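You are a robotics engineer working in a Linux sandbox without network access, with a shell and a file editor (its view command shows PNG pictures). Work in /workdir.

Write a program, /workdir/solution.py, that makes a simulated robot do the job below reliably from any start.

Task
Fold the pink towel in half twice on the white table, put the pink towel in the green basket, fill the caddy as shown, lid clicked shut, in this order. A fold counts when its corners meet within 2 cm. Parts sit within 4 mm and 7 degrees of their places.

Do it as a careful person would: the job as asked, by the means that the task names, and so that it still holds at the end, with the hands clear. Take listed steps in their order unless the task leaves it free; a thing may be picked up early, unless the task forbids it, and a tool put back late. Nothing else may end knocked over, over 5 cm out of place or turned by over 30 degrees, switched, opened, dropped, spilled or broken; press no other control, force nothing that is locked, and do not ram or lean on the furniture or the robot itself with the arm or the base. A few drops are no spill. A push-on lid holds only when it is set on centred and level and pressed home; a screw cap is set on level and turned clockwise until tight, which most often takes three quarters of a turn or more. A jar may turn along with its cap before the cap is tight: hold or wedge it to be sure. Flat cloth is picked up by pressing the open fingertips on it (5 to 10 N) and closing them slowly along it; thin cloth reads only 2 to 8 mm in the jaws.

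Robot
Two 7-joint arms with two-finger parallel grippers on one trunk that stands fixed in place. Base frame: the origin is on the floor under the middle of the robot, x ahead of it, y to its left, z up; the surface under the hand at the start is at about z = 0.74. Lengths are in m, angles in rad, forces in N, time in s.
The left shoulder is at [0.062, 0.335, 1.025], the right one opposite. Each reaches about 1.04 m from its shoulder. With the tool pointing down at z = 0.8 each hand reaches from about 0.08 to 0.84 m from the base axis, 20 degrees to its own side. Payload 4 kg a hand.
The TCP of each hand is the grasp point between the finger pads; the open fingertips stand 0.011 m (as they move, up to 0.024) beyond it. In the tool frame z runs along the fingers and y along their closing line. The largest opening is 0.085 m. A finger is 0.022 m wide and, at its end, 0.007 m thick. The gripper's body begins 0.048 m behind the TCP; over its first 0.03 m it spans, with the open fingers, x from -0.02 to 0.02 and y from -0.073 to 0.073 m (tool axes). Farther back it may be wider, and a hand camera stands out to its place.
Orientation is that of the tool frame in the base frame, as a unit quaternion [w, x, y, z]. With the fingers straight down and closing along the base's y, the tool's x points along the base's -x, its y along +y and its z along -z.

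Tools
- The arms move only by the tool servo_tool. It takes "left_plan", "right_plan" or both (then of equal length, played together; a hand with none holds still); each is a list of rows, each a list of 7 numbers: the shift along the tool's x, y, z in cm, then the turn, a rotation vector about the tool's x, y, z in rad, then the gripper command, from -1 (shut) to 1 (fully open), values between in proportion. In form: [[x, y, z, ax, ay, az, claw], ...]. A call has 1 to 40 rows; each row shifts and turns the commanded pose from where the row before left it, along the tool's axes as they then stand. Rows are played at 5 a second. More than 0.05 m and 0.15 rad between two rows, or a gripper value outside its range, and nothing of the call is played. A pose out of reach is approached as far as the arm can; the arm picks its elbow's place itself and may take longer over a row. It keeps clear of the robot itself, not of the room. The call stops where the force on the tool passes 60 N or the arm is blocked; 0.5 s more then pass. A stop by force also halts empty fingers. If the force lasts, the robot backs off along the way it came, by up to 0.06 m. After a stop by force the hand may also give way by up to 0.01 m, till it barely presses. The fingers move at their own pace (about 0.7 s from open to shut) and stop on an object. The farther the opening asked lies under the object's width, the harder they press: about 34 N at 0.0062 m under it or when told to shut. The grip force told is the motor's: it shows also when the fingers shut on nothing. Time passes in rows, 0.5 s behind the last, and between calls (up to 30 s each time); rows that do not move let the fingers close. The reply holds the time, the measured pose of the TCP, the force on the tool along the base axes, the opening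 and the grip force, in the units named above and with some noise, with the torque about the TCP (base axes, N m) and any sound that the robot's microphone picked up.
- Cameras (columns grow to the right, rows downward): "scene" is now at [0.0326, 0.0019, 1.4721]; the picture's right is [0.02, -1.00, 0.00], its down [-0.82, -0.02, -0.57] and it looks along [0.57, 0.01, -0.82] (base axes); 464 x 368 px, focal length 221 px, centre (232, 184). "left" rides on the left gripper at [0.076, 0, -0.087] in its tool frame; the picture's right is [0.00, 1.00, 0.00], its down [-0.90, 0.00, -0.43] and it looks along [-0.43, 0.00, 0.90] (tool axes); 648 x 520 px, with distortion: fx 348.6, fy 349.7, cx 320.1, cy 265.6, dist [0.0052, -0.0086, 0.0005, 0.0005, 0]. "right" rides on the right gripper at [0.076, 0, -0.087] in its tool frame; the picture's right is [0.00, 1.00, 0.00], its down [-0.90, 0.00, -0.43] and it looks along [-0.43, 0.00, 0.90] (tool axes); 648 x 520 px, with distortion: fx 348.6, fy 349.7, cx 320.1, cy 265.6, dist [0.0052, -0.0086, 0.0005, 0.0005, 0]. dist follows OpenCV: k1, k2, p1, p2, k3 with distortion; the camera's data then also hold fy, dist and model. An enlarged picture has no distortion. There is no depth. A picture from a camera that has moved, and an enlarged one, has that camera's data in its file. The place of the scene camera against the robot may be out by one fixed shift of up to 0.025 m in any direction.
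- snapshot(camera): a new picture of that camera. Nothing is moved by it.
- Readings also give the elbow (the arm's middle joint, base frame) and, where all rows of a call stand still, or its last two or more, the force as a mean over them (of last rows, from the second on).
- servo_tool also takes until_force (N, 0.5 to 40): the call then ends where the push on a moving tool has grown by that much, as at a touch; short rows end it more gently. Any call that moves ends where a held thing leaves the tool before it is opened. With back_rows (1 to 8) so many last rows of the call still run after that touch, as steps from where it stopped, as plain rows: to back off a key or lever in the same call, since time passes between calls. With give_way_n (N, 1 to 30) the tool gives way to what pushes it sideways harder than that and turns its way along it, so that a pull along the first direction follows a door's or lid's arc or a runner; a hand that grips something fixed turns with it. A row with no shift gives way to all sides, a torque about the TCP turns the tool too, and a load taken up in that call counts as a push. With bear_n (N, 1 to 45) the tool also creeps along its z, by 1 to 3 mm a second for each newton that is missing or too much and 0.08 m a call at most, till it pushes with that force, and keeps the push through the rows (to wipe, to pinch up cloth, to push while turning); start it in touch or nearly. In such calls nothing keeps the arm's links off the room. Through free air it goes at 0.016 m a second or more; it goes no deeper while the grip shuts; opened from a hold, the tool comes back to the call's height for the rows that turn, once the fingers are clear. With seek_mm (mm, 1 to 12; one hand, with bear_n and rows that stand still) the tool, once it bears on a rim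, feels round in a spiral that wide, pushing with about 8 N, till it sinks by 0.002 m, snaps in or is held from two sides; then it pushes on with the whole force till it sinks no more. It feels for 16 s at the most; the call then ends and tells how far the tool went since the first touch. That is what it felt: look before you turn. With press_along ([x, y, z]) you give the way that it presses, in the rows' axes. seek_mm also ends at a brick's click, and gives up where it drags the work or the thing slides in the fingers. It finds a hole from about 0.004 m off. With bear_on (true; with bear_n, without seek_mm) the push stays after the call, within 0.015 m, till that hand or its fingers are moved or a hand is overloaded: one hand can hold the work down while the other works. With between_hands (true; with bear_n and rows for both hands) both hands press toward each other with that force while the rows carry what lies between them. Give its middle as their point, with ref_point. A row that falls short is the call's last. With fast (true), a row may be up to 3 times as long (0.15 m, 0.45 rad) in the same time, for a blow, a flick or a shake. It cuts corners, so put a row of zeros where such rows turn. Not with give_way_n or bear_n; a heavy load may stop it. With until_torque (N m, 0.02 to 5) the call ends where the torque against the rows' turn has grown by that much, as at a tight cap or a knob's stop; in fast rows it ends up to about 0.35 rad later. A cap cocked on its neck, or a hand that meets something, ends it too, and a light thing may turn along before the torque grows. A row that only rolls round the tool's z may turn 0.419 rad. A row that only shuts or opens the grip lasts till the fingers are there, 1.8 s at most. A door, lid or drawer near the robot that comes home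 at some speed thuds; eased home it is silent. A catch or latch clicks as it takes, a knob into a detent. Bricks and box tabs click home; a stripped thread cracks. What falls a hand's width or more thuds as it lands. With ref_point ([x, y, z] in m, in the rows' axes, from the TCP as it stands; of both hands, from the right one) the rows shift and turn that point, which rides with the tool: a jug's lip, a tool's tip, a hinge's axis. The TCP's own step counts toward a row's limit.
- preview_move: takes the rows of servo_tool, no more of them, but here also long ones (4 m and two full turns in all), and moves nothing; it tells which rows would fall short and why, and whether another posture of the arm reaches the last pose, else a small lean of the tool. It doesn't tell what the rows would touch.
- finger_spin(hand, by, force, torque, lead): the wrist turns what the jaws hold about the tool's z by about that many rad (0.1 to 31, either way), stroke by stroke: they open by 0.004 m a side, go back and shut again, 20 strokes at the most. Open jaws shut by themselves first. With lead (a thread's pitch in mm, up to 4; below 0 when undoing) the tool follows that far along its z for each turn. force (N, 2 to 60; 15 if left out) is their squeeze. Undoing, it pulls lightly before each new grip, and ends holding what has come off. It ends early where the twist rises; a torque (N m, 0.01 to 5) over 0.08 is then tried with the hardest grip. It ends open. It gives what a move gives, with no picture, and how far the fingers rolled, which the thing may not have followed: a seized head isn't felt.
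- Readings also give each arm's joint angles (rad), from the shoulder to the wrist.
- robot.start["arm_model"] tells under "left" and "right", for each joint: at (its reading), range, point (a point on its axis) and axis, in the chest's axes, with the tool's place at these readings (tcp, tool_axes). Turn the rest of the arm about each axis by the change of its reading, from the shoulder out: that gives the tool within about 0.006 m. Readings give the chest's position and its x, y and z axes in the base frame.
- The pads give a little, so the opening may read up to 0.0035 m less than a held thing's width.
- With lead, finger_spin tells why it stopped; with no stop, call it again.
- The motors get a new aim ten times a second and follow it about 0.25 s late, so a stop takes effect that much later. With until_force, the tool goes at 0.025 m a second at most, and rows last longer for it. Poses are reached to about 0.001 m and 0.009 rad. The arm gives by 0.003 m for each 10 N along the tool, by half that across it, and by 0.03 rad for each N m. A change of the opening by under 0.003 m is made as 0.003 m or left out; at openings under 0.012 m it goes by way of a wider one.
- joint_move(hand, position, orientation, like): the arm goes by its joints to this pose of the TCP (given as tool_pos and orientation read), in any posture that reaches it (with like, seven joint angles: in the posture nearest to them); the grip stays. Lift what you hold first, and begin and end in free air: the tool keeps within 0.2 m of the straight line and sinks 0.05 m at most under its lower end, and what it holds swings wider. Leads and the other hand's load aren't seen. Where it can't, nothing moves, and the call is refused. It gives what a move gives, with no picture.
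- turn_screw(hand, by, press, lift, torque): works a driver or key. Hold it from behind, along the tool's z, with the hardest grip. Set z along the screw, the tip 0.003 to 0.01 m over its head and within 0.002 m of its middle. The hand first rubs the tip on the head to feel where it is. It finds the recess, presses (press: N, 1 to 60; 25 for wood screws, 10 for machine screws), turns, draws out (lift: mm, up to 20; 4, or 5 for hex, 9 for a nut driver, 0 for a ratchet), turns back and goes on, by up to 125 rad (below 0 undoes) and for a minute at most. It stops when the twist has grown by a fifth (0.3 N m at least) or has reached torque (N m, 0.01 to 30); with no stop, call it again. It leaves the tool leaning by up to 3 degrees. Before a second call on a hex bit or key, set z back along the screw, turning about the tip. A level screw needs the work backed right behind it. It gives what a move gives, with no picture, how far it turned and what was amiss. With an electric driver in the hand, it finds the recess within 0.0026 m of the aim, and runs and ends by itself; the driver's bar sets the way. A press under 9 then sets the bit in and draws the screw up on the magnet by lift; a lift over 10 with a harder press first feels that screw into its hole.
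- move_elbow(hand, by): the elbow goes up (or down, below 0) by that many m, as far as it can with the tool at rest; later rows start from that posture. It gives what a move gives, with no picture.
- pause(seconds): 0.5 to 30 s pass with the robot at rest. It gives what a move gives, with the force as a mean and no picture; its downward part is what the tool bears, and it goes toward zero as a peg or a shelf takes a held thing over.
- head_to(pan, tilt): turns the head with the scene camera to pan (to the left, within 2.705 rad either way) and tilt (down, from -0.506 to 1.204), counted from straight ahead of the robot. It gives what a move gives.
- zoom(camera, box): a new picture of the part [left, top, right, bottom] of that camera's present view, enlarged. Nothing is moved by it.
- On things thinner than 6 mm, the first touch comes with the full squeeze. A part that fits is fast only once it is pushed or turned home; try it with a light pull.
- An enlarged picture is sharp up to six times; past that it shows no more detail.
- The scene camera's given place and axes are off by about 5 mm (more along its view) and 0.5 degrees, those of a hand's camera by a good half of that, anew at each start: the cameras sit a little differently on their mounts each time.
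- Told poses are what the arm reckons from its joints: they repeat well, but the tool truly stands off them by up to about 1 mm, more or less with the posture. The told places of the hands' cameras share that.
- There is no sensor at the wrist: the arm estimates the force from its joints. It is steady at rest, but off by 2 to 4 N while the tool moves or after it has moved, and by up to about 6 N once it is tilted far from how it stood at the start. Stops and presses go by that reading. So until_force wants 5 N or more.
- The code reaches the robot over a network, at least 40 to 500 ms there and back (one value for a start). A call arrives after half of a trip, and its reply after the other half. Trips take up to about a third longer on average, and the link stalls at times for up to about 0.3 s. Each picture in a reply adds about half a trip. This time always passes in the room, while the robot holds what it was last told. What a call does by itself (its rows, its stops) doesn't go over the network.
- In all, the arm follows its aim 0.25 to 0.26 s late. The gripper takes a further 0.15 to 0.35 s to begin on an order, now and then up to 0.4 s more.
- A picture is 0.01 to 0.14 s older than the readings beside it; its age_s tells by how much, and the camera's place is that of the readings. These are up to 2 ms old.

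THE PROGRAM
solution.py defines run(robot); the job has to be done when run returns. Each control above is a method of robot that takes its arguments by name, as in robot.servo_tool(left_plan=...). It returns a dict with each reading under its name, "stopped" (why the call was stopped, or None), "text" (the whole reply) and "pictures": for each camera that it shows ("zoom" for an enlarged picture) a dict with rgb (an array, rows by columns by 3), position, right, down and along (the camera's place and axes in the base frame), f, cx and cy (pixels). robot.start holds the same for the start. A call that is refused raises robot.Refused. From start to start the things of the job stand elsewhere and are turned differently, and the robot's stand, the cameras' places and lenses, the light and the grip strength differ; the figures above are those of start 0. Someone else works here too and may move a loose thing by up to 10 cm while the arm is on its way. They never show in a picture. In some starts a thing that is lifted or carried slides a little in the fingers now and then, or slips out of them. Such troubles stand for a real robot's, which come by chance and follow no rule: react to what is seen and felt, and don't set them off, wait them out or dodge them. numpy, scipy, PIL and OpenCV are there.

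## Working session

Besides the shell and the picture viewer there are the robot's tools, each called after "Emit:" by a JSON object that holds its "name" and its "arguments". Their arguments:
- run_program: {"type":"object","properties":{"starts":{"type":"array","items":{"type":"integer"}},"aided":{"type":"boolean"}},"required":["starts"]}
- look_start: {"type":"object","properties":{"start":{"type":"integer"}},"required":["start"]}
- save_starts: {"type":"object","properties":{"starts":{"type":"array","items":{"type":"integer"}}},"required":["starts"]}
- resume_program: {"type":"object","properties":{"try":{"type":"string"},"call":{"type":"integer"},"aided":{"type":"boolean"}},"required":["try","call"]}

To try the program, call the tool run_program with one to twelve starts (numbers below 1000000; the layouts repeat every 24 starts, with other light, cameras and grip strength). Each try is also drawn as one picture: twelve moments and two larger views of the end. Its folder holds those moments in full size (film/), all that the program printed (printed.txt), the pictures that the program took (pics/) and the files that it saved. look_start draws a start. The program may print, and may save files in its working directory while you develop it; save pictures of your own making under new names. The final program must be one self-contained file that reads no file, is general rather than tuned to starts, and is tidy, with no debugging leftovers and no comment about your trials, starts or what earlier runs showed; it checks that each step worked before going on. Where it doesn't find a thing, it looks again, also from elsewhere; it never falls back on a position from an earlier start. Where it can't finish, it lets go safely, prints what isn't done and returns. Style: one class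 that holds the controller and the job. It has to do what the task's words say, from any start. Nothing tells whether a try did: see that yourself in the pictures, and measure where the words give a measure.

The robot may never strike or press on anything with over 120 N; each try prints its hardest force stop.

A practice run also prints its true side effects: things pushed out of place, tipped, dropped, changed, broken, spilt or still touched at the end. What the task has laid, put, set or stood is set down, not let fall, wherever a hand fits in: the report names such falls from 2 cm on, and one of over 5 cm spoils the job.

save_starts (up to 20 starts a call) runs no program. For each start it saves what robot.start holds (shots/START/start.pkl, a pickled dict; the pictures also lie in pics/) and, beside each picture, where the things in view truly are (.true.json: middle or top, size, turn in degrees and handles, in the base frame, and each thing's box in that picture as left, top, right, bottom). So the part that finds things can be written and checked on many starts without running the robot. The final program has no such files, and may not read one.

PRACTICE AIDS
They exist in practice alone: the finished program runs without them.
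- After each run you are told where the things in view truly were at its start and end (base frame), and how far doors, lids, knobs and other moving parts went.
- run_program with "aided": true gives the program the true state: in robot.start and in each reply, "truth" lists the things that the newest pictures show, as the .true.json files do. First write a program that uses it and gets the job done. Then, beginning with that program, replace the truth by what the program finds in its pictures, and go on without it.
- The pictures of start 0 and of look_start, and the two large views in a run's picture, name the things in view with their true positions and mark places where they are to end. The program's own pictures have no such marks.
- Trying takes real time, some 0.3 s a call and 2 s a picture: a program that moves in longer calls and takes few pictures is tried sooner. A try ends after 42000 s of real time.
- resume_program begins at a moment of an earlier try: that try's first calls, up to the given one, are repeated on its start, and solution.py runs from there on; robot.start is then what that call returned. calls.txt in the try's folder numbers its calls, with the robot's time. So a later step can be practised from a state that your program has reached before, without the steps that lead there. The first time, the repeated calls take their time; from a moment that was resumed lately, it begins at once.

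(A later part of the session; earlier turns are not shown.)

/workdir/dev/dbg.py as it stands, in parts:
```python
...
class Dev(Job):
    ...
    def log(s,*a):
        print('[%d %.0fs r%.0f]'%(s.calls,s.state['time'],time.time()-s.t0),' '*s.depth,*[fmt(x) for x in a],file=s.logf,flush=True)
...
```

View /workdir/tmp/m.png

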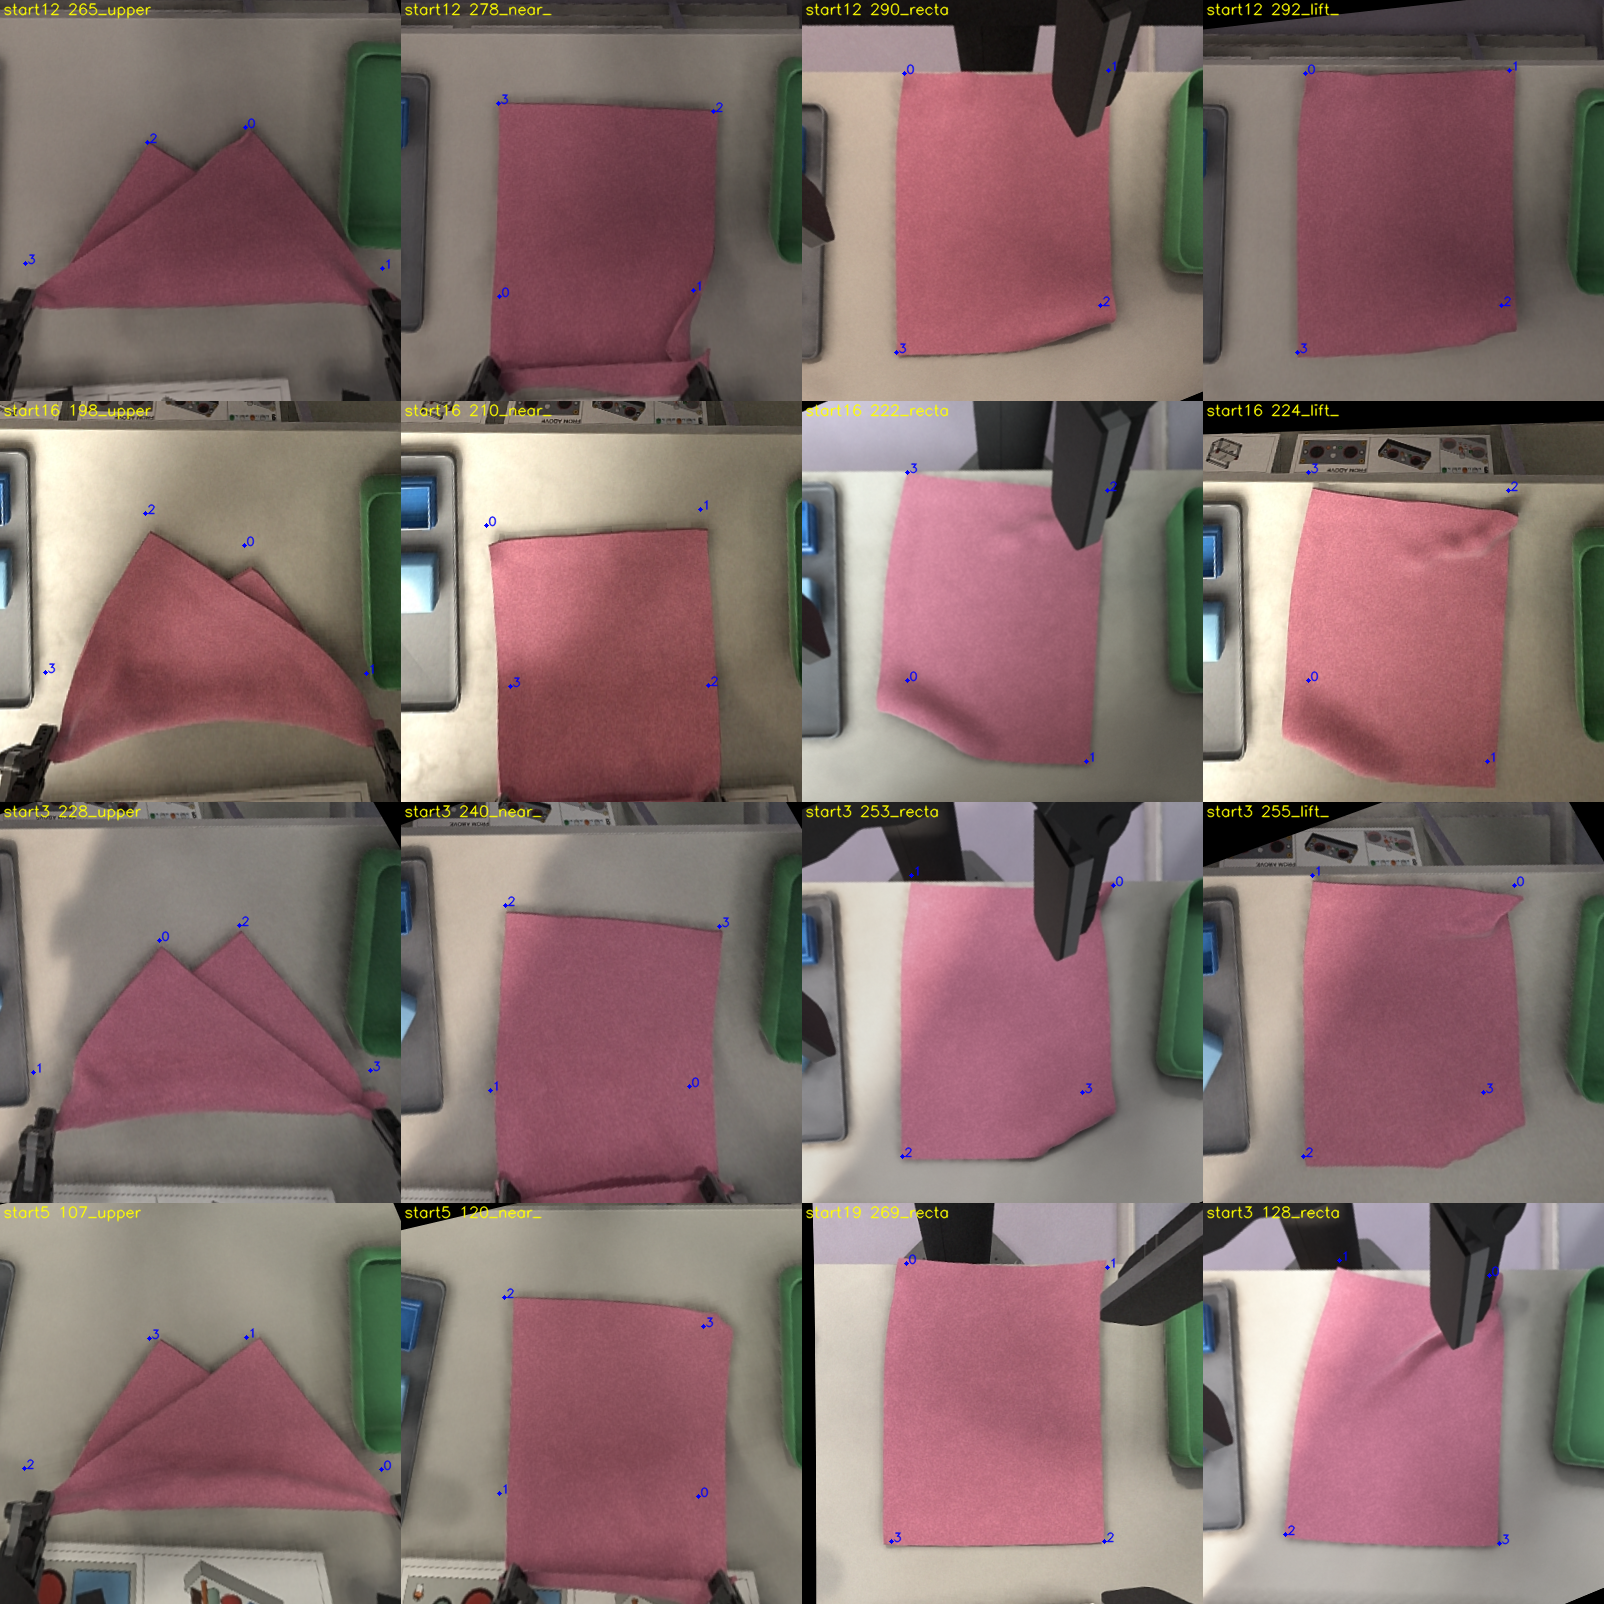

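```bash
cd /workdir && cat > tmp/fl3.py <<'E'
import glob,re,math,numpy as np
for d in sorted(glob.glob('runs/0[67][0-9]_*')):
    try: L=open(d+'/log.txt').read().split('\n')
    except: continue
    hand=None;car=[];gaps=''
    for l in L:
        if 'upper_corner (' in l: hand=l.split('(')[1].split()[0]
        if 'hang_and_lay' in l and '!!' not in l: car=[]
        if ' carry (' in l: car.append(l)
        if '## flat' in l and hand and car:
            c=np.array([[float(x) for x in m.split()] for m in re.findall(r'\[([-\d. e]+)\]',l.split('flat')[1])])
            t=np.array([[float(x) for x in m.split()] for m in re.findall(r'\[([-\d. e]+)\]',car[-1].split('carry')[1])])
            if len(t)<2: continue
            s=[round(1000*math.dist(c[i,:2],c[(i+1)%4,:2])) for i in range(4)]
            print(d[5:],l.split()[0],hand,'AD DC CB BA',s,'zA %.0f zB %.0f'%(1000*c[0,2]-743,1000*c[3,2]-743),'span %.0f'%(1000*math.dist(t[0],t[1])),car[-1].split('carry')[1].split(')')[0],'A-tip',((c[0]-t[0])*1000).round()[:2],'B-tip',((c[3]-t[1])*1000).round()[:2],'BAD' if min(s[0],s[2])<315 or s[3]<225 else '')
E
python3 tmp/fl3.py; cat src/c_motion.py; cat src/a_head.py src/b1_view.py
```

```text
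066_start0 [115 right AD DC CB BA [271, 247, 337, 242] zA 19 zB 4 span 208  (0.0048 0.0041 A-tip [-32.  38.] B-tip [-32.   3.] BAD
066_start0 [161 left AD DC CB BA [317, 255, 280, 235] zA 25 zB 1 span 219  (0.0043 0.0041 A-tip [-20.  28.] B-tip [-42.  13.] BAD
066_start0 [263 right AD DC CB BA [323, 258, 338, 244] zA 20 zB 0 span 221  (0.0041 0.0041 A-tip [-17.  17.] B-tip [-31.  -5.] 
066_start12 [107 right AD DC CB BA [332, 258, 338, 243] zA 0 zB 4 span 217  (0.0036 0.0036 A-tip [-17.  36.] B-tip [-38.  11.] 
066_start12 [244 right AD DC CB BA [295, 258, 336, 253] zA 1 zB 5 span 222  (0.0036 0.0052 A-tip [-7. 26.] B-tip [-39.  -3.] BAD
066_start12 [291 left AD DC CB BA [318, 259, 335, 234] zA 33 zB 3 span 220  (0.004 0.0036 A-tip [-21.  23.] B-tip [-32.  10.] 
066_start21 [107 right AD DC CB BA [326, 259, 336, 243] zA 6 zB 4 span 219  (0.0044 0.004 A-tip [-18.  27.] B-tip [-31.   3.] 
066_start21 [213 right AD DC CB BA [329, 257, 335, 251] zA 1 zB 5 span 219  (0.0044 0.0036 A-tip [-28.  31.] B-tip [-31.  -1.] 
066_start23 [105 right AD DC CB BA [330, 257, 336, 244] zA 0 zB 2 span 219  (0.0028 0.0036 A-tip [-21.  21.] B-tip [-35.  -5.] 
066_start3 [144 right AD DC CB BA [316, 256, 335, 207] zA 0 zB 0 span 205  (0.0048 0.0041 A-tip [-20.  26.] B-tip [-44.  25.] BAD
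066_start3 [194 left AD DC CB BA [324, 256, 334, 244] zA 12 zB 8 span 216  (0.0043 0.0041 A-tip [-27.  37.] B-tip [-41.   9.] 
066_start3 [314 right AD DC CB BA [325, 256, 338, 245] zA 3 zB 0 span 215  (0.0043 0.0041 A-tip [-22.  36.] B-tip [-39.   5.] 
066_start5 [84 right AD DC CB BA [315, 255, 333, 216] zA 21 zB 0 span 203  (0.0061 0.0044 A-tip [-24.  42.] B-tip [-38.  29.] BAD
066_start5 [131 left AD DC CB BA [323, 259, 338, 246] zA 0 zB 0 span 220  (0.0044 0.004 A-tip [-39.  31.] B-tip [-39.   6.] 
066_start8 [265 right AD DC CB BA [325, 258, 335, 248] zA 1 zB 0 span 221  (0.0043 0.004 A-tip [-26.  17.] B-tip [-25. -10.] 
073_start0 [117 right AD DC CB BA [324, 259, 337, 245] zA 11 zB 6 span 211  (0.0065 0.0041 A-tip [-38.  31.] B-tip [-32.  -3.] 
073_start0 [193 left AD DC CB BA [324, 259, 337, 246] zA 0 zB 4 span 223  (0.0067 0.0043 A-tip [-50.  21.] B-tip [-35.  -2.] 
073_start13 [130 right AD DC CB BA [272, 245, 336, 246] zA 10 zB 6 span 218  (0.0053 0.004 A-tip [-24.  28.] B-tip [-32.   1.] BAD
073_start13 [269 right AD DC CB BA [315, 258, 336, 235] zA 22 zB 3 span 217  (0.0048 0.004 A-tip [-23.  22.] B-tip [-34.   4.] 
073_start17 [116 right AD DC CB BA [334, 258, 335, 248] zA 2 zB 0 span 219  (0.0036 0.0048 A-tip [-20.  18.] B-tip [-44. -10.] 
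073_start18 [195 right AD DC CB BA [328, 258, 338, 247] zA 6 zB 2 span 216  (0.004 0.0036 A-tip [-22.  31.] B-tip [-49.   1.] 
073_start19 [103 right AD DC CB BA [329, 259, 337, 249] zA 7 zB 4 span 220  (0.004 0.0048 A-tip [-17.  28.] B-tip [-30.  -1.] 
073_start19 [266 right AD DC CB BA [329, 260, 337, 248] zA 5 zB -1 span 218  (0.004 0.0044 A-tip [-16.  27.] B-tip [-30.  -3.] 
073_start2 [129 right AD DC CB BA [328, 258, 336, 253] zA 5 zB 6 span 223  (0.0064 0.0048 A-tip [-17.  22.] B-tip [-32.  -8.] 
073_start2 [222 left AD DC CB BA [330, 258, 334, 249] zA 0 zB 0 span 224  (0.0036 0.0036 A-tip [-25.  20.] B-tip [-38.  -5.] 
073_start22 [86 right AD DC CB BA [331, 260, 337, 250] zA 2 zB 0 span 223  (0.0041 0.0041 A-tip [-25.  23.] B-tip [-30.  -4.] 
073_start5 [223 right AD DC CB BA [331, 258, 338, 249] zA 6 zB 2 span 221  (0.0036 0.0036 A-tip [-16.  23.] B-tip [-37.  -3.] 
078_start12 [107 right AD DC CB BA [328, 257, 336, 244] zA 6 zB 4 span 219  (0.0068 0.0036 A-tip [-22.  31.] B-tip [-34.   6.] 
078_start12 [290 right AD DC CB BA [281, 251, 335, 245] zA 0 zB 4 span 219  (0.0056 0.004 A-tip [-30.  30.] B-tip [-28.   4.] BAD
078_start16 [107 right AD DC CB BA [329, 259, 337, 247] zA 4 zB 0 span 221  (0.0063 0.0053 A-tip [-25.  24.] B-tip [-32.  -2.] 
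078_start16 [222 left AD DC CB BA [326, 236, 250, 241] zA 18 zB 0 span 219  (0.004 0.0026 A-tip [-26.  28.] B-tip [-47.   8.] BAD
078_start19 [95 right AD DC CB BA [326, 259, 337, 245] zA 12 zB 3 span 217  (0.0044 0.004 A-tip [-18.  30.] B-tip [-32.   1.] 
078_start19 [269 left AD DC CB BA [329, 256, 334, 242] zA 6 zB 0 span 223  (0.0048 0.004 A-tip [-25.  23.] B-tip [-32.   4.] 
078_start2 [106 right AD DC CB BA [328, 259, 337, 250] zA 8 zB 1 span 220  (0.004 0.004 A-tip [-15.  27.] B-tip [-34.  -2.] 
078_start23 [105 right AD DC CB BA [331, 257, 335, 244] zA 0 zB 1 span 220  (0.0032 0.0036 A-tip [-19.  22.] B-tip [-36.  -2.] 
078_start3 [130 right AD DC CB BA [321, 256, 335, 182] zA 8 zB 1 span 204  (0.0043 0.0056 A-tip [-24.   9.] B-tip [-49.  32.] BAD
078_start3 [253 left AD DC CB BA [252, 230, 337, 243] zA 20 zB 0 span 220  (0.0043 0.0041 A-tip [-23.  33.] B-tip [-38.  10.] BAD
078_start4 [117 right AD DC CB BA [322, 258, 336, 244] zA 0 zB 3 span 202  (0.0044 0.004 A-tip [-36.  41.] B-tip [-30.  -1.] 
078_start5 [180 right AD DC CB BA [324, 259, 338, 244] zA 15 zB 2 span 216  (0.004 0.004 A-tip [-14.  28.] B-tip [-35.   1.] 
def columns(points):
    """Points, thinned out, with those that lie under them."""
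    points = np.unique(np.round(points / 0.002), axis=0) * 0.002
    points = points[np.append(np.diff(points[:, :2], axis=0).any(1), True)]
    return np.vstack([points - drop * UP for drop in np.arange(0, points[:, 2].max() - TABLE_Z, 0.015)])


def room(place, axes, opening, points):
    """How far the gripper in a pose, with its camera and wrist, is from points."""
    x, y, z = ((points - place) @ axes).T
    inner, tip = opening / 2, fingertip(opening)
    tiers = [(-0.0115, 0.0115, inner + 0.0145, tip), (-0.014, 0.014, inner + 0.03, tip - 0.04),
             (-0.02, 0.02, inner + 0.04, -0.048), (-0.04, 0.1, 0.04, -0.07), (-0.07, 0.09, 0.05, -0.12)]
    return min(np.maximum.reduce([back - x, x - front, np.abs(y) - side, z - end]).min()
               for back, front, side, end in tiers)


class Job:
    """The controller of both arms and the job that they do. A step that didn't work raises RuntimeError."""

    def __init__(self, robot):
        self.robot = robot
        self.state = dict(robot.start)
        self.opening = {hand: FULL_OPENING for hand in HANDS}
        self.shoulder = {hand: np.array([0.06, 0.33 * SIDE[hand], self.state["chest position"][2]]) for hand in HANDS}
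        self.mount = {hand: np.zeros(6) for hand in HANDS}
        self.scene = self.view = prepared(robot.start["pictures"]["scene"])
        self.scene_shift, self.scene_errors = np.zeros(2), []
        self.basket = self.tray = self.caddy = self.lane = self.caddy_spot = self.stack = None
        self.loose, self.filled, self.heard = {}, [], ""
        self.facing = {hand: 0.0 for hand in HANDS}
        self.bite = {hand: 0.0 for hand in HANDS}

    # ------------------------------------------------------------------ motion

    def call(self, name, **arguments):
        reply = getattr(self.robot, name)(**arguments)
        self.state.update(reply)
        self.heard += str(reply.get("heard", ""))
        return reply

    def pose(self, hand):
        w, x, y, z = self.state[hand + "_orientation"]
        return np.array(self.state[hand + "_tool_pos"]), Rotation.from_quat([x, y, z, w]).as_matrix()

    def gap(self, hand):
        return self.state[hand + "_opening"]

    def tips(self, hand):
        return placed(self.pose(hand), [0, 0, fingertip(self.gap(hand))])

    def wrist(self, hand, place, axes):
        """Where the wrist lies from the shoulder in a pose."""
        return place - WRIST_TO_TCP * axes[:, 2] - self.shoulder[hand]

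    def posture(self, hand, place, axes):
        """The joint angles that come nearest to a pose with the elbow up, and how far it is out of reach."""
        wrist = self.wrist(hand, place, axes)
        span, outward = np.linalg.norm(wrist), unit(wrist[:2])
        bend = math.acos(np.clip((span ** 2 - UPPER_ARM ** 2 - FOREARM ** 2) / (2 * UPPER_ARM * FOREARM), -1, 1))
        lift = math.acos(wrist[2] / span) - math.atan2(FOREARM * math.sin(bend), UPPER_ARM + FOREARM * math.cos(bend))
        forearm = at(outward * math.sin(lift + bend), math.cos(lift + bend))
        yaw, lean = yaw_and_lean(axes)
        angles = [-SIDE[hand] * heading(wrist), lift, 0.0, bend, 0.0, math.pi - lift - bend - lean @ outward,
                  -SIDE[hand] * wrap(yaw - heading(wrist))]
        return angles, max(span - WRIST_SPAN[1], WRIST_SPAN[0] - span,
                           0.2 * (math.acos(forearm @ axes[:, 2]) - WRIST_BEND))

    def roll(self, hand, place, axes):
        """How far the last joint is from the middle of its range in a pose."""
        return -SIDE[hand] * self.posture(hand, place, axes)[0][6]

    def reaching(self, hand, tips, yaw, lean=(0.0, 0.0), opening=0.0, along=None):
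        """A waypoint with the fingertips at a place, leant no more than the arm needs to get there."""
        along = unit((tips - self.shoulder[hand])[:2]) if along is None else along
        options = []
        for extra in sorted(np.arange(-0.8, 0.81, 0.025), key=abs):
            axes = tool_axes(yaw, lean + extra * along)
            place = tips - fingertip(opening) * axes[:, 2]
            options.append((self.posture(hand, place, axes)[1], (place, axes, opening)))
            if options[-1][0] <= 0:
                break
        return min(options, key=lambda option: option[0])[1]

    def leg(self, hand, start, goal, roll):
        """Poses between two poses, as a function of 0..1, turning the way that the wrist allows.

        The lean turns along with the yaw where that changes it less, so that a held thing stays level.
        """
        (yaw0, lean0), (yaw1, lean1) = yaw_and_lean(start[1]), yaw_and_lean(goal[1])
        swing = wrap(yaw1 - yaw0)
        end_roll = roll + swing + wrap(self.roll(hand, *goal) - self.roll(hand, *start) - swing)
        if abs(end_roll) > math.pi and abs(swing) > 0.5:
            swing -= math.copysign(2 * math.pi, end_roll)
            end_roll = wrap(end_roll)
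        riding, change = min(((angle, lean1 @ turn([0, 0, angle])[:2, :2] - lean0) for angle in (0.0, swing)),
                             key=lambda option: np.linalg.norm(option[1]))

        def between(s):
            lean = turn([0, 0, s * riding])[:2, :2] @ (lean0 + s * change)
            return start[0] + s * (goal[0] - start[0]), tool_axes(yaw0 + s * swing, lean)

        return between, math.hypot(swing, np.linalg.norm(change)), end_roll

    def rows(self, paths, step):
        """Each hand's servo rows through its waypoints, the waypoint that each row is bound for, and the last places."""
        plans, bound = {hand: [] for hand in paths}, []
        now = {hand: (*self.pose(hand), self.opening[hand]) for hand in paths}
        roll = {hand: -SIDE[hand] * self.state[hand + "_joint angles"][6] for hand in paths}
        for number, waypoints in enumerate(zip(*paths.values())):
            legs, count = {}, 1
            for hand, waypoint in zip(paths, waypoints):
                goal = [old if new is None else new for old, new in zip(now[hand], waypoint)]
                between, angle, roll[hand] = self.leg(hand, now[hand][:2], goal[:2], roll[hand])
                count = max(count, math.ceil(np.linalg.norm(goal[0] - now[hand][0]) / step), math.ceil(angle / 0.14))
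                legs[hand] = between, now[hand][2], goal[2]
                now[hand] = goal
            bound += [number] * count
            for hand, (between, first, last) in legs.items():
                for i in range(count):
                    (place, axes), (next_place, next_axes) = between(i / count), between((i + 1) / count)
                    plans[hand].append([*(100 * axes.T @ (next_place - place)), *turn_vector(axes.T @ next_axes),
                                        claw(first + (last - first) * (i + 1) / count)])
        return plans, bound, {hand: goal[0] for hand, goal in now.items()}

    def follow(self, paths, step=0.04, rest=0, resumes=6, **options):
        """Leads the hands through their waypoints (place, axes, opening; None keeps a value); tells of a stop.

        A stop for a thing that left the tool doesn't count while the fingers still have something between them.
        """
        plans, bound, ends = self.rows(paths, step)
        for plan in plans.values():
            plan += [[0.0] * 6 + plan[-1][6:]] * rest
        for first in range(0, len(bound) + rest, 40):
            part = {hand: np.array(plan[first:first + 40]).tolist() for hand, plan in plans.items()}
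            reply = self.call("servo_tool", **{hand + "_plan": plan for hand, plan in part.items()}, **options)
            row = re.search(r"row (\d+)", reply["stopped"] or "")
            row = max(int(row[1]) - 1, 0) if row else -1
            for hand, plan in part.items():
                self.opening[hand] = (plan[min(row, len(plan) - 1)][6] + 1) / 2 * FULL_OPENING
            if reply["stopped"] or "out of reach" in reply["text"]:
                break
        if resumes and "left the tool" in (reply["stopped"] or "") and min(map(self.gap, paths)) > HELD_GAP:
            number = bound[min(first + max(row, 0), len(bound) - 1)]
            return self.follow({hand: path[number:] for hand, path in paths.items()}, step, rest, resumes - 1, **options)
        short = any(np.linalg.norm(self.pose(hand)[0] - ends[hand]) > 0.025 for hand in paths)
        if "left" in paths:
            self.tuck_elbow("left")
        return reply["stopped"] or ("a hand fell short" if short else None)

    def tuck_elbow(self, hand):
        """Brings an elbow that has wandered outward back up."""
        wrist = self.wrist(hand, *self.pose(hand))
        elbow = np.array(self.state[hand + "_elbow"]) - self.shoulder[hand]
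        if SIDE[hand] * elbow[:2] @ across(unit(wrist[:2])) > 0.04 and SIDE[hand] * elbow[1] > 0.01:
            self.call("move_elbow", hand=hand, by=0.05)

    def move(self, hand, place=None, axes=None, opening=None, **options):
        return self.follow({hand: [(place, axes, opening)]}, **options)

    def shift(self, hand, by, **options):
        return self.move(hand, self.pose(hand)[0] + by, **options)

    def rise(self, *hands):
        """Takes the hands straight up to the height at which they travel."""
        if any(self.tips(hand)[2] < TRAVEL_Z - 0.02 for hand in hands):
            self.follow({hand: [self.reaching(hand, at(self.tips(hand), max(self.tips(hand)[2], TRAVEL_Z)),
                                              *yaw_and_lean(self.pose(hand)[1]), self.opening[hand])]
                         for hand in hands}, step=0.048)

    def swing(self, hand, place, axes, opening=None):
        """Takes an empty hand up and by its joints over a pose, which also puts its elbow up."""
        self.rise(hand)
        tips = place + fingertip(self.opening[hand]) * axes[:, 2]
        place, axes, _ = self.reaching(hand, at(tips, max(tips[2], TRAVEL_Z)), *yaw_and_lean(axes), self.opening[hand])
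        x, y, z, w = Rotation.from_matrix(axes).as_quat()
        try:
            self.call("joint_move", hand=hand, position=place.tolist(), orientation=[float(v) for v in (w, x, y, z)],
                      like=[float(v) for v in self.posture(hand, place, axes)[0]])
        except self.robot.Refused:
            self.move(hand, place, axes)
        if opening is not None and abs(opening - self.opening[hand]) > 0.001:
            self.move(hand, opening=opening)

    def park(self, *hands):
        """Takes empty hands out of the scene camera's view of the table's middle."""
        self.rise(*hands)
        for hand in hands:
            aside = -0.33 if hand == "right" else 0.3 if self.basket is None else np.clip(self.basket[0][1], 0.25, 0.5)
            if np.linalg.norm(self.pose(hand)[0] - [0.38, aside, 1.08]) > 0.02:
                self.swing(hand, np.array([0.38, aside, 1.08]), tool_axes(0))

"""Folds the pink towel twice, puts it into the green basket and fills the wash caddy."""
import itertools
import math
import re
from types import SimpleNamespace

import cv2
import numpy as np
from scipy import ndimage, optimize
from scipy.spatial.transform import Rotation

HANDS = ("left", "right")
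OTHER = {"left": "right", "right": "left"}
SIDE = {"left": 1.0, "right": -1.0}
UP = np.array([0.0, 0.0, 1.0])

# The robot.
FULL_OPENING = 0.085
WRIST_TO_TCP = 0.3095
UPPER_ARM = 0.4208
FOREARM = 0.3143
WRIST_SPAN = (0.25, 0.715)
EASY_SPAN = 0.3
WRIST_BEND = 1.98
WRIST_ROLL = 2.85
CAMERA_PLACE = np.array([0.076, 0.0, -0.087])
TRAVEL_Z = 0.99


def unit(v):
    v = np.asarray(v, float)
    return v / max(np.linalg.norm(v), 1e-12)


def wrap(angle, period=2 * math.pi):
    return (angle + period / 2) % period - period / 2


def heading(v):
    return math.atan2(v[1], v[0])


def way(angle):
    return np.array([math.cos(angle), math.sin(angle)])


def across(v):
    return np.array([-v[1], v[0]])


def at(xy, z):
    return np.array([xy[0], xy[1], z], float)


def turn(vector):
    return Rotation.from_rotvec(vector).as_matrix()


def turn_vector(matrix):
    return Rotation.from_matrix(matrix).as_rotvec()


def tool_axes(yaw, lean=(0.0, 0.0)):
    """A downward tool whose camera stands out towards yaw; lean swings the fingers that way (rad)."""
    return turn([lean[1], -lean[0], 0]) @ turn([0, 0, yaw]) @ np.diag([1.0, -1.0, -1.0])


def yaw_and_lean(axes):
    lean = unit(axes[:2, 2]) * math.acos(np.clip(-axes[2, 2], -1, 1))
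    return heading((turn([-lean[1], lean[0], 0]) @ axes)[:, 0]), lean


def claw(opening):
    return float(np.clip(2 * opening / FULL_OPENING - 1, -1, 1))


def camera_axes(picture):
    return np.array([picture["right"], picture["down"], picture["along"]], float)


def project(picture, points):
    """Pixels of points of the base frame; what lies behind the camera falls far outside the picture."""
    local = (np.asarray(points, float) - picture["position"]) @ camera_axes(picture).T
    k1, k2, p1, p2, k3 = picture.get("dist", [0.0] * 5)
    x, y = (np.clip(local[..., i] / np.maximum(local[..., 2], 1e-4), -2, 2) for i in (0, 1))
    r2 = x * x + y * y
    radial = 1 + r2 * (k1 + r2 * (k2 + r2 * k3))
    x, y = (x * radial + 2 * p1 * x * y + p2 * (r2 + 2 * x * x), y * radial + p1 * (r2 + 2 * y * y) + 2 * p2 * x * y)
    pixels = np.stack([x * picture["f"] + picture["cx"], y * picture.get("fy", picture["f"]) + picture["cy"]], -1)
    pixels[(local[..., 2] < 0.01) | (r2 > 3)] = -1e4
    return pixels


def sample(image, pixels, outside=0):
    """The image's values at pixels (rows by columns by 2)."""
    pixels = np.asarray(pixels, np.float32)
    return cv2.remap(image, pixels[..., 0], pixels[..., 1], cv2.INTER_LINEAR, borderValue=(outside,) * 3)
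```

```bash
cd /workdir && cat tmp/cm2.py | head -60; cat src/d_look.py
```

```text
exec(open('tmp/cm1.py').read().split("if __name__=='__main__'")[0])
def layer_tips(picture, corner, z=0.755, dbg=None):
    grid = corner.tip - lattice((0, 0), 0.04, 0.0004) @ np.array([corner.inward, across(corner.inward)])
    light = np.log(laid_out(picture, picture["smooth"], grid, z) + 15)
    slopes = np.stack([ndimage.gaussian_filter(light, (0.9, 0.9, 0), order=order) for order in ((1, 0, 0), (0, 1, 0))], -1)
    spots = lattice((0, 0), 9, 1)

    def ray(angle):
        along, normal = way(angle), across(way(angle))
        stroke = np.exp(-0.5 * ((spots @ along / 3) ** 2 + (spots @ normal / 0.5) ** 2))
        over, onward = (cv2.filter2D(slopes @ side, -1, stroke / stroke.sum()) for side in (normal, along))
        beside = np.mean([ndimage.shift(over, (*(k * normal), 0), order=1) for k in (-3, 3)], 0)
        edge = np.minimum(np.linalg.norm(over,axis=2),np.linalg.norm(over - beside, axis=2)) - 2 * np.linalg.norm(onward, axis=2)
        return np.min([ndimage.shift(edge, -k * along, order=1) for k in (4, 9, 14)], 0)

    angles = np.radians(np.arange(105, 166, 7.5))
    left, right = ({angle: ray(side * angle) for angle in angles} for side in (1, -1))
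    score = np.max([np.minimum(left[a], right[b]) for a in angles for b in angles if 4.1 < a + b < 5.3], 0)
    cloth = laid_out(picture, tint(picture, "pink"), grid - 0.0 * corner.inward, z)
    cloth = np.max([laid_out(picture, tint(picture, "pink"), grid + k * corner.inward, z) for k in (0.002,0.004,0.006)],0)
    score *= cloth > 0.5
    peaks = np.argwhere((score >= ndimage.maximum_filter(score, (25, 9))) & (score > 0.008))
    if dbg is not None: dbg.update(light=light,score=score,peaks=peaks)
    return grid[tuple(peaks.T)], score[tuple(peaks.T)]
def show(dbg,t):
    light,best=dbg['light'],dbg['score']; n=best.shape[0]
    im=np.clip((np.exp(light)-15)*(200/np.percentile(np.exp(light),95)),0,255).astype(np.uint8); im=cv2.resize(im[::-1,::-1],None,fx=2.2,fy=2.2,interpolation=cv2.INTER_CUBIC)
    for i,j in dbg['peaks']:
        q=(int((n-1-j+.5)*2.2),int((n-1-i+.5)*2.2)); cv2.circle(im,q,2,(0,255,255),-1); cv2.putText(im,'%d'%(best[i,j]*1000),(q[0]+3,q[1]),0,0.4,(255,255,255),1)
    return label(im,t)
if __name__=='__main__':
    ims=[]
    for d,a,b in SETS[1:]:
        p=view(fn(d,b)); corner,c=corner_of(p); dbg={}; pts,sc=layer_tips(p,corner,dbg=dbg); u=across(corner.inward)
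        k=sc>0.02
        ims.append(show(dbg,'%s %d  w %.1f true %.1f'%(d,b,1000*np.ptp(pts[k]@u),1000*np.ptp(c[:,:2]@u))))
    save('tmp/m.png',mont(ims,4))
    # ------------------------------------------------------------------ looking

    def picture(self, hand):
        """A new picture of a hand's camera, in which the fingers count as hiding."""
        picture = prepared(remounted(self.call("snapshot", camera=hand)["pictures"][hand], self.mount[hand]))
        return hidden(picture, [placed(self.pose(hand), body) for body in fingers(self.gap(hand))], 5)

    def look(self, hand, target, distance, yaw, pitch=0.25):
        """A picture of a place from above, which shows it just over the fingers."""
        axes = tool_axes(yaw, pitch * way(yaw))
        tips = target - axes @ (CAMERA_PLACE + distance * np.array([-0.3, 0, 0.954]) - [0, 0, fingertip(FULL_OPENING)])
        place, axes, opening = self.reaching(hand, tips, yaw, pitch * way(yaw), FULL_OPENING)
        self.swing(hand, place, axes, opening)
        if np.linalg.norm(place - self.pose(hand)[0]) > 0.01:
            self.move(hand, place, axes)
        return self.picture(hand)

    def turn_head(self, target):
        sight = at(target, TABLE_Z) - self.scene["position"]
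        self.call("head_to", pan=heading(sight), tilt=min(math.atan2(-sight[2], np.linalg.norm(sight[:2])), 1.2))
        self.scene = prepared(self.call("snapshot", camera="scene")["pictures"]["scene"])

    def enlarged(self, camera, picture, target, half):
        """An enlarged picture of what lies round a place in a camera's present view."""
        size = np.array(picture["open"].shape[::-1])
        reach = size * min(picture["f"] * half / np.linalg.norm(target - picture["position"]) / size[1], 0.5)
        centre = np.clip(project(picture, [target])[0], reach, size - reach)
        zoom = self.call("zoom", camera=camera, box=[*map(float, centre - reach), *map(float, centre + reach)])
        return prepared(zoom["pictures"]["zoom"])

    def overview(self, middle, half):
        """An enlarged picture of the scene camera round a place on the table."""
        picture = self.enlarged("scene", self.scene, at(middle - self.scene_shift, TABLE_Z), half)
        return {**picture, "position": picture["position"] + at(self.scene_shift, 0)}

    def sight(self, colour, middle, half, least):
        """About where the largest patch of a colour lies; the head turns further till it sees one, then a hand looks."""
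        for aside in (0.0, 0.3, -0.3, None):
            if aside is None:
                picture = self.look("left" if middle[1] > 0.1 else "right", at(middle, TABLE_Z), 0.5, 0.0)
            else:
                self.turn_head(middle + [0, aside])
                picture = self.overview(middle, max(half))
            found = patches(picture, colour, middle, half, TABLE_Z + 0.02, 0.003)
            if found and area(found[0][0]) > least:
                return bounding_box(found[0][0])[0]
        raise RuntimeError(f"nothing {colour} is to be seen on the table")

    def find_basket(self, near):
        """Notes the middle, size and yaw of the basket's rim."""
        for yaw in (0.0, -0.7, 0.7, 0.0):
            found = patches(self.look("left", at(near, RIM_Z), 0.4, yaw), "green", near, 0.3, RIM_Z, 0.002)
            if found:
                near, size, _ = self.basket = bounding_box(found[0][0])
                if size.min() > 0.19 and found[0][1].mean() > 0.8:
                    return
        raise RuntimeError("the green basket is not to be found")

    def find_parts(self, keys, near, half):
        """Notes where parts stand near a place, looking from more sides while one is missing."""
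        pictures, missing = [], list(keys)
        for yaws in ((0.0, 1.2), (-1.2,), (0.6,)):
            pictures += [self.look("right", at(near, TRAY_Z + 0.03), 0.4, yaw) for yaw in yaws]
            for key in list(missing):
                pose, belief = find_part(PARTS[key], pictures, near, half)
                if belief > 0.25:
                    self.loose[key] = (pose[0], self.tray[1]) if self.tray and PARTS[key].nestle else pose
                    missing.remove(key)
            if not missing:
                break
        return missing

    def survey(self):
        """Finds the basket, the tray and the parts, and the lane between them in which the towel is folded."""
        self.park(*HANDS)
        near = self.sight("green", np.array([0.5, 0.25]), (0.3, 0.6), 0.01)
        dish = self.sight("blue", near - [0.04, 0.6], (0.15, 0.4), 0.0012)
        self.find_basket(near)
        if "dish" in self.find_parts(PARTS, dish + [0.095, -0.02], (0.17, 0.24)):
            raise RuntimeError("the soap dish is not to be found")
        yaw = wrap(heading(self.loose["dish"][1][:, 0]) + math.pi / 2, math.pi) - math.pi / 2
        self.tray = standing(placed(standing(self.loose["dish"][0], 0, yaw), at(-DISH_ON_TRAY, 0)), TABLE_Z, yaw)
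        self.mark_lane()
        self.caddy_spot = np.array([max(self.lane.front + 0.07, 0.41), self.tray[0][1] - 0.34])
        self.turn_head(self.lane.middle)

    def mark_lane(self):
        middle, size, yaw = self.basket
        rim = placed(standing(middle, 0, yaw), block((-size[0] / 2, size[0] / 2), [-size[1] / 2], [0]))
        edge = placed(self.tray, block([-TRAY[0] / 2], (-TRAY[1] / 2, TRAY[1] / 6), [0]))
        left, right = rim[:, 1].min(), edge[:, 1].max()
        front = max(middle[0] - size[0] / 2, 0.29)
        self.lane = SimpleNamespace(left=left, right=right, front=front,
                                    middle=np.array([front + 0.15, max(left - 0.2, (left + right) / 2 - 0.012)]))
```

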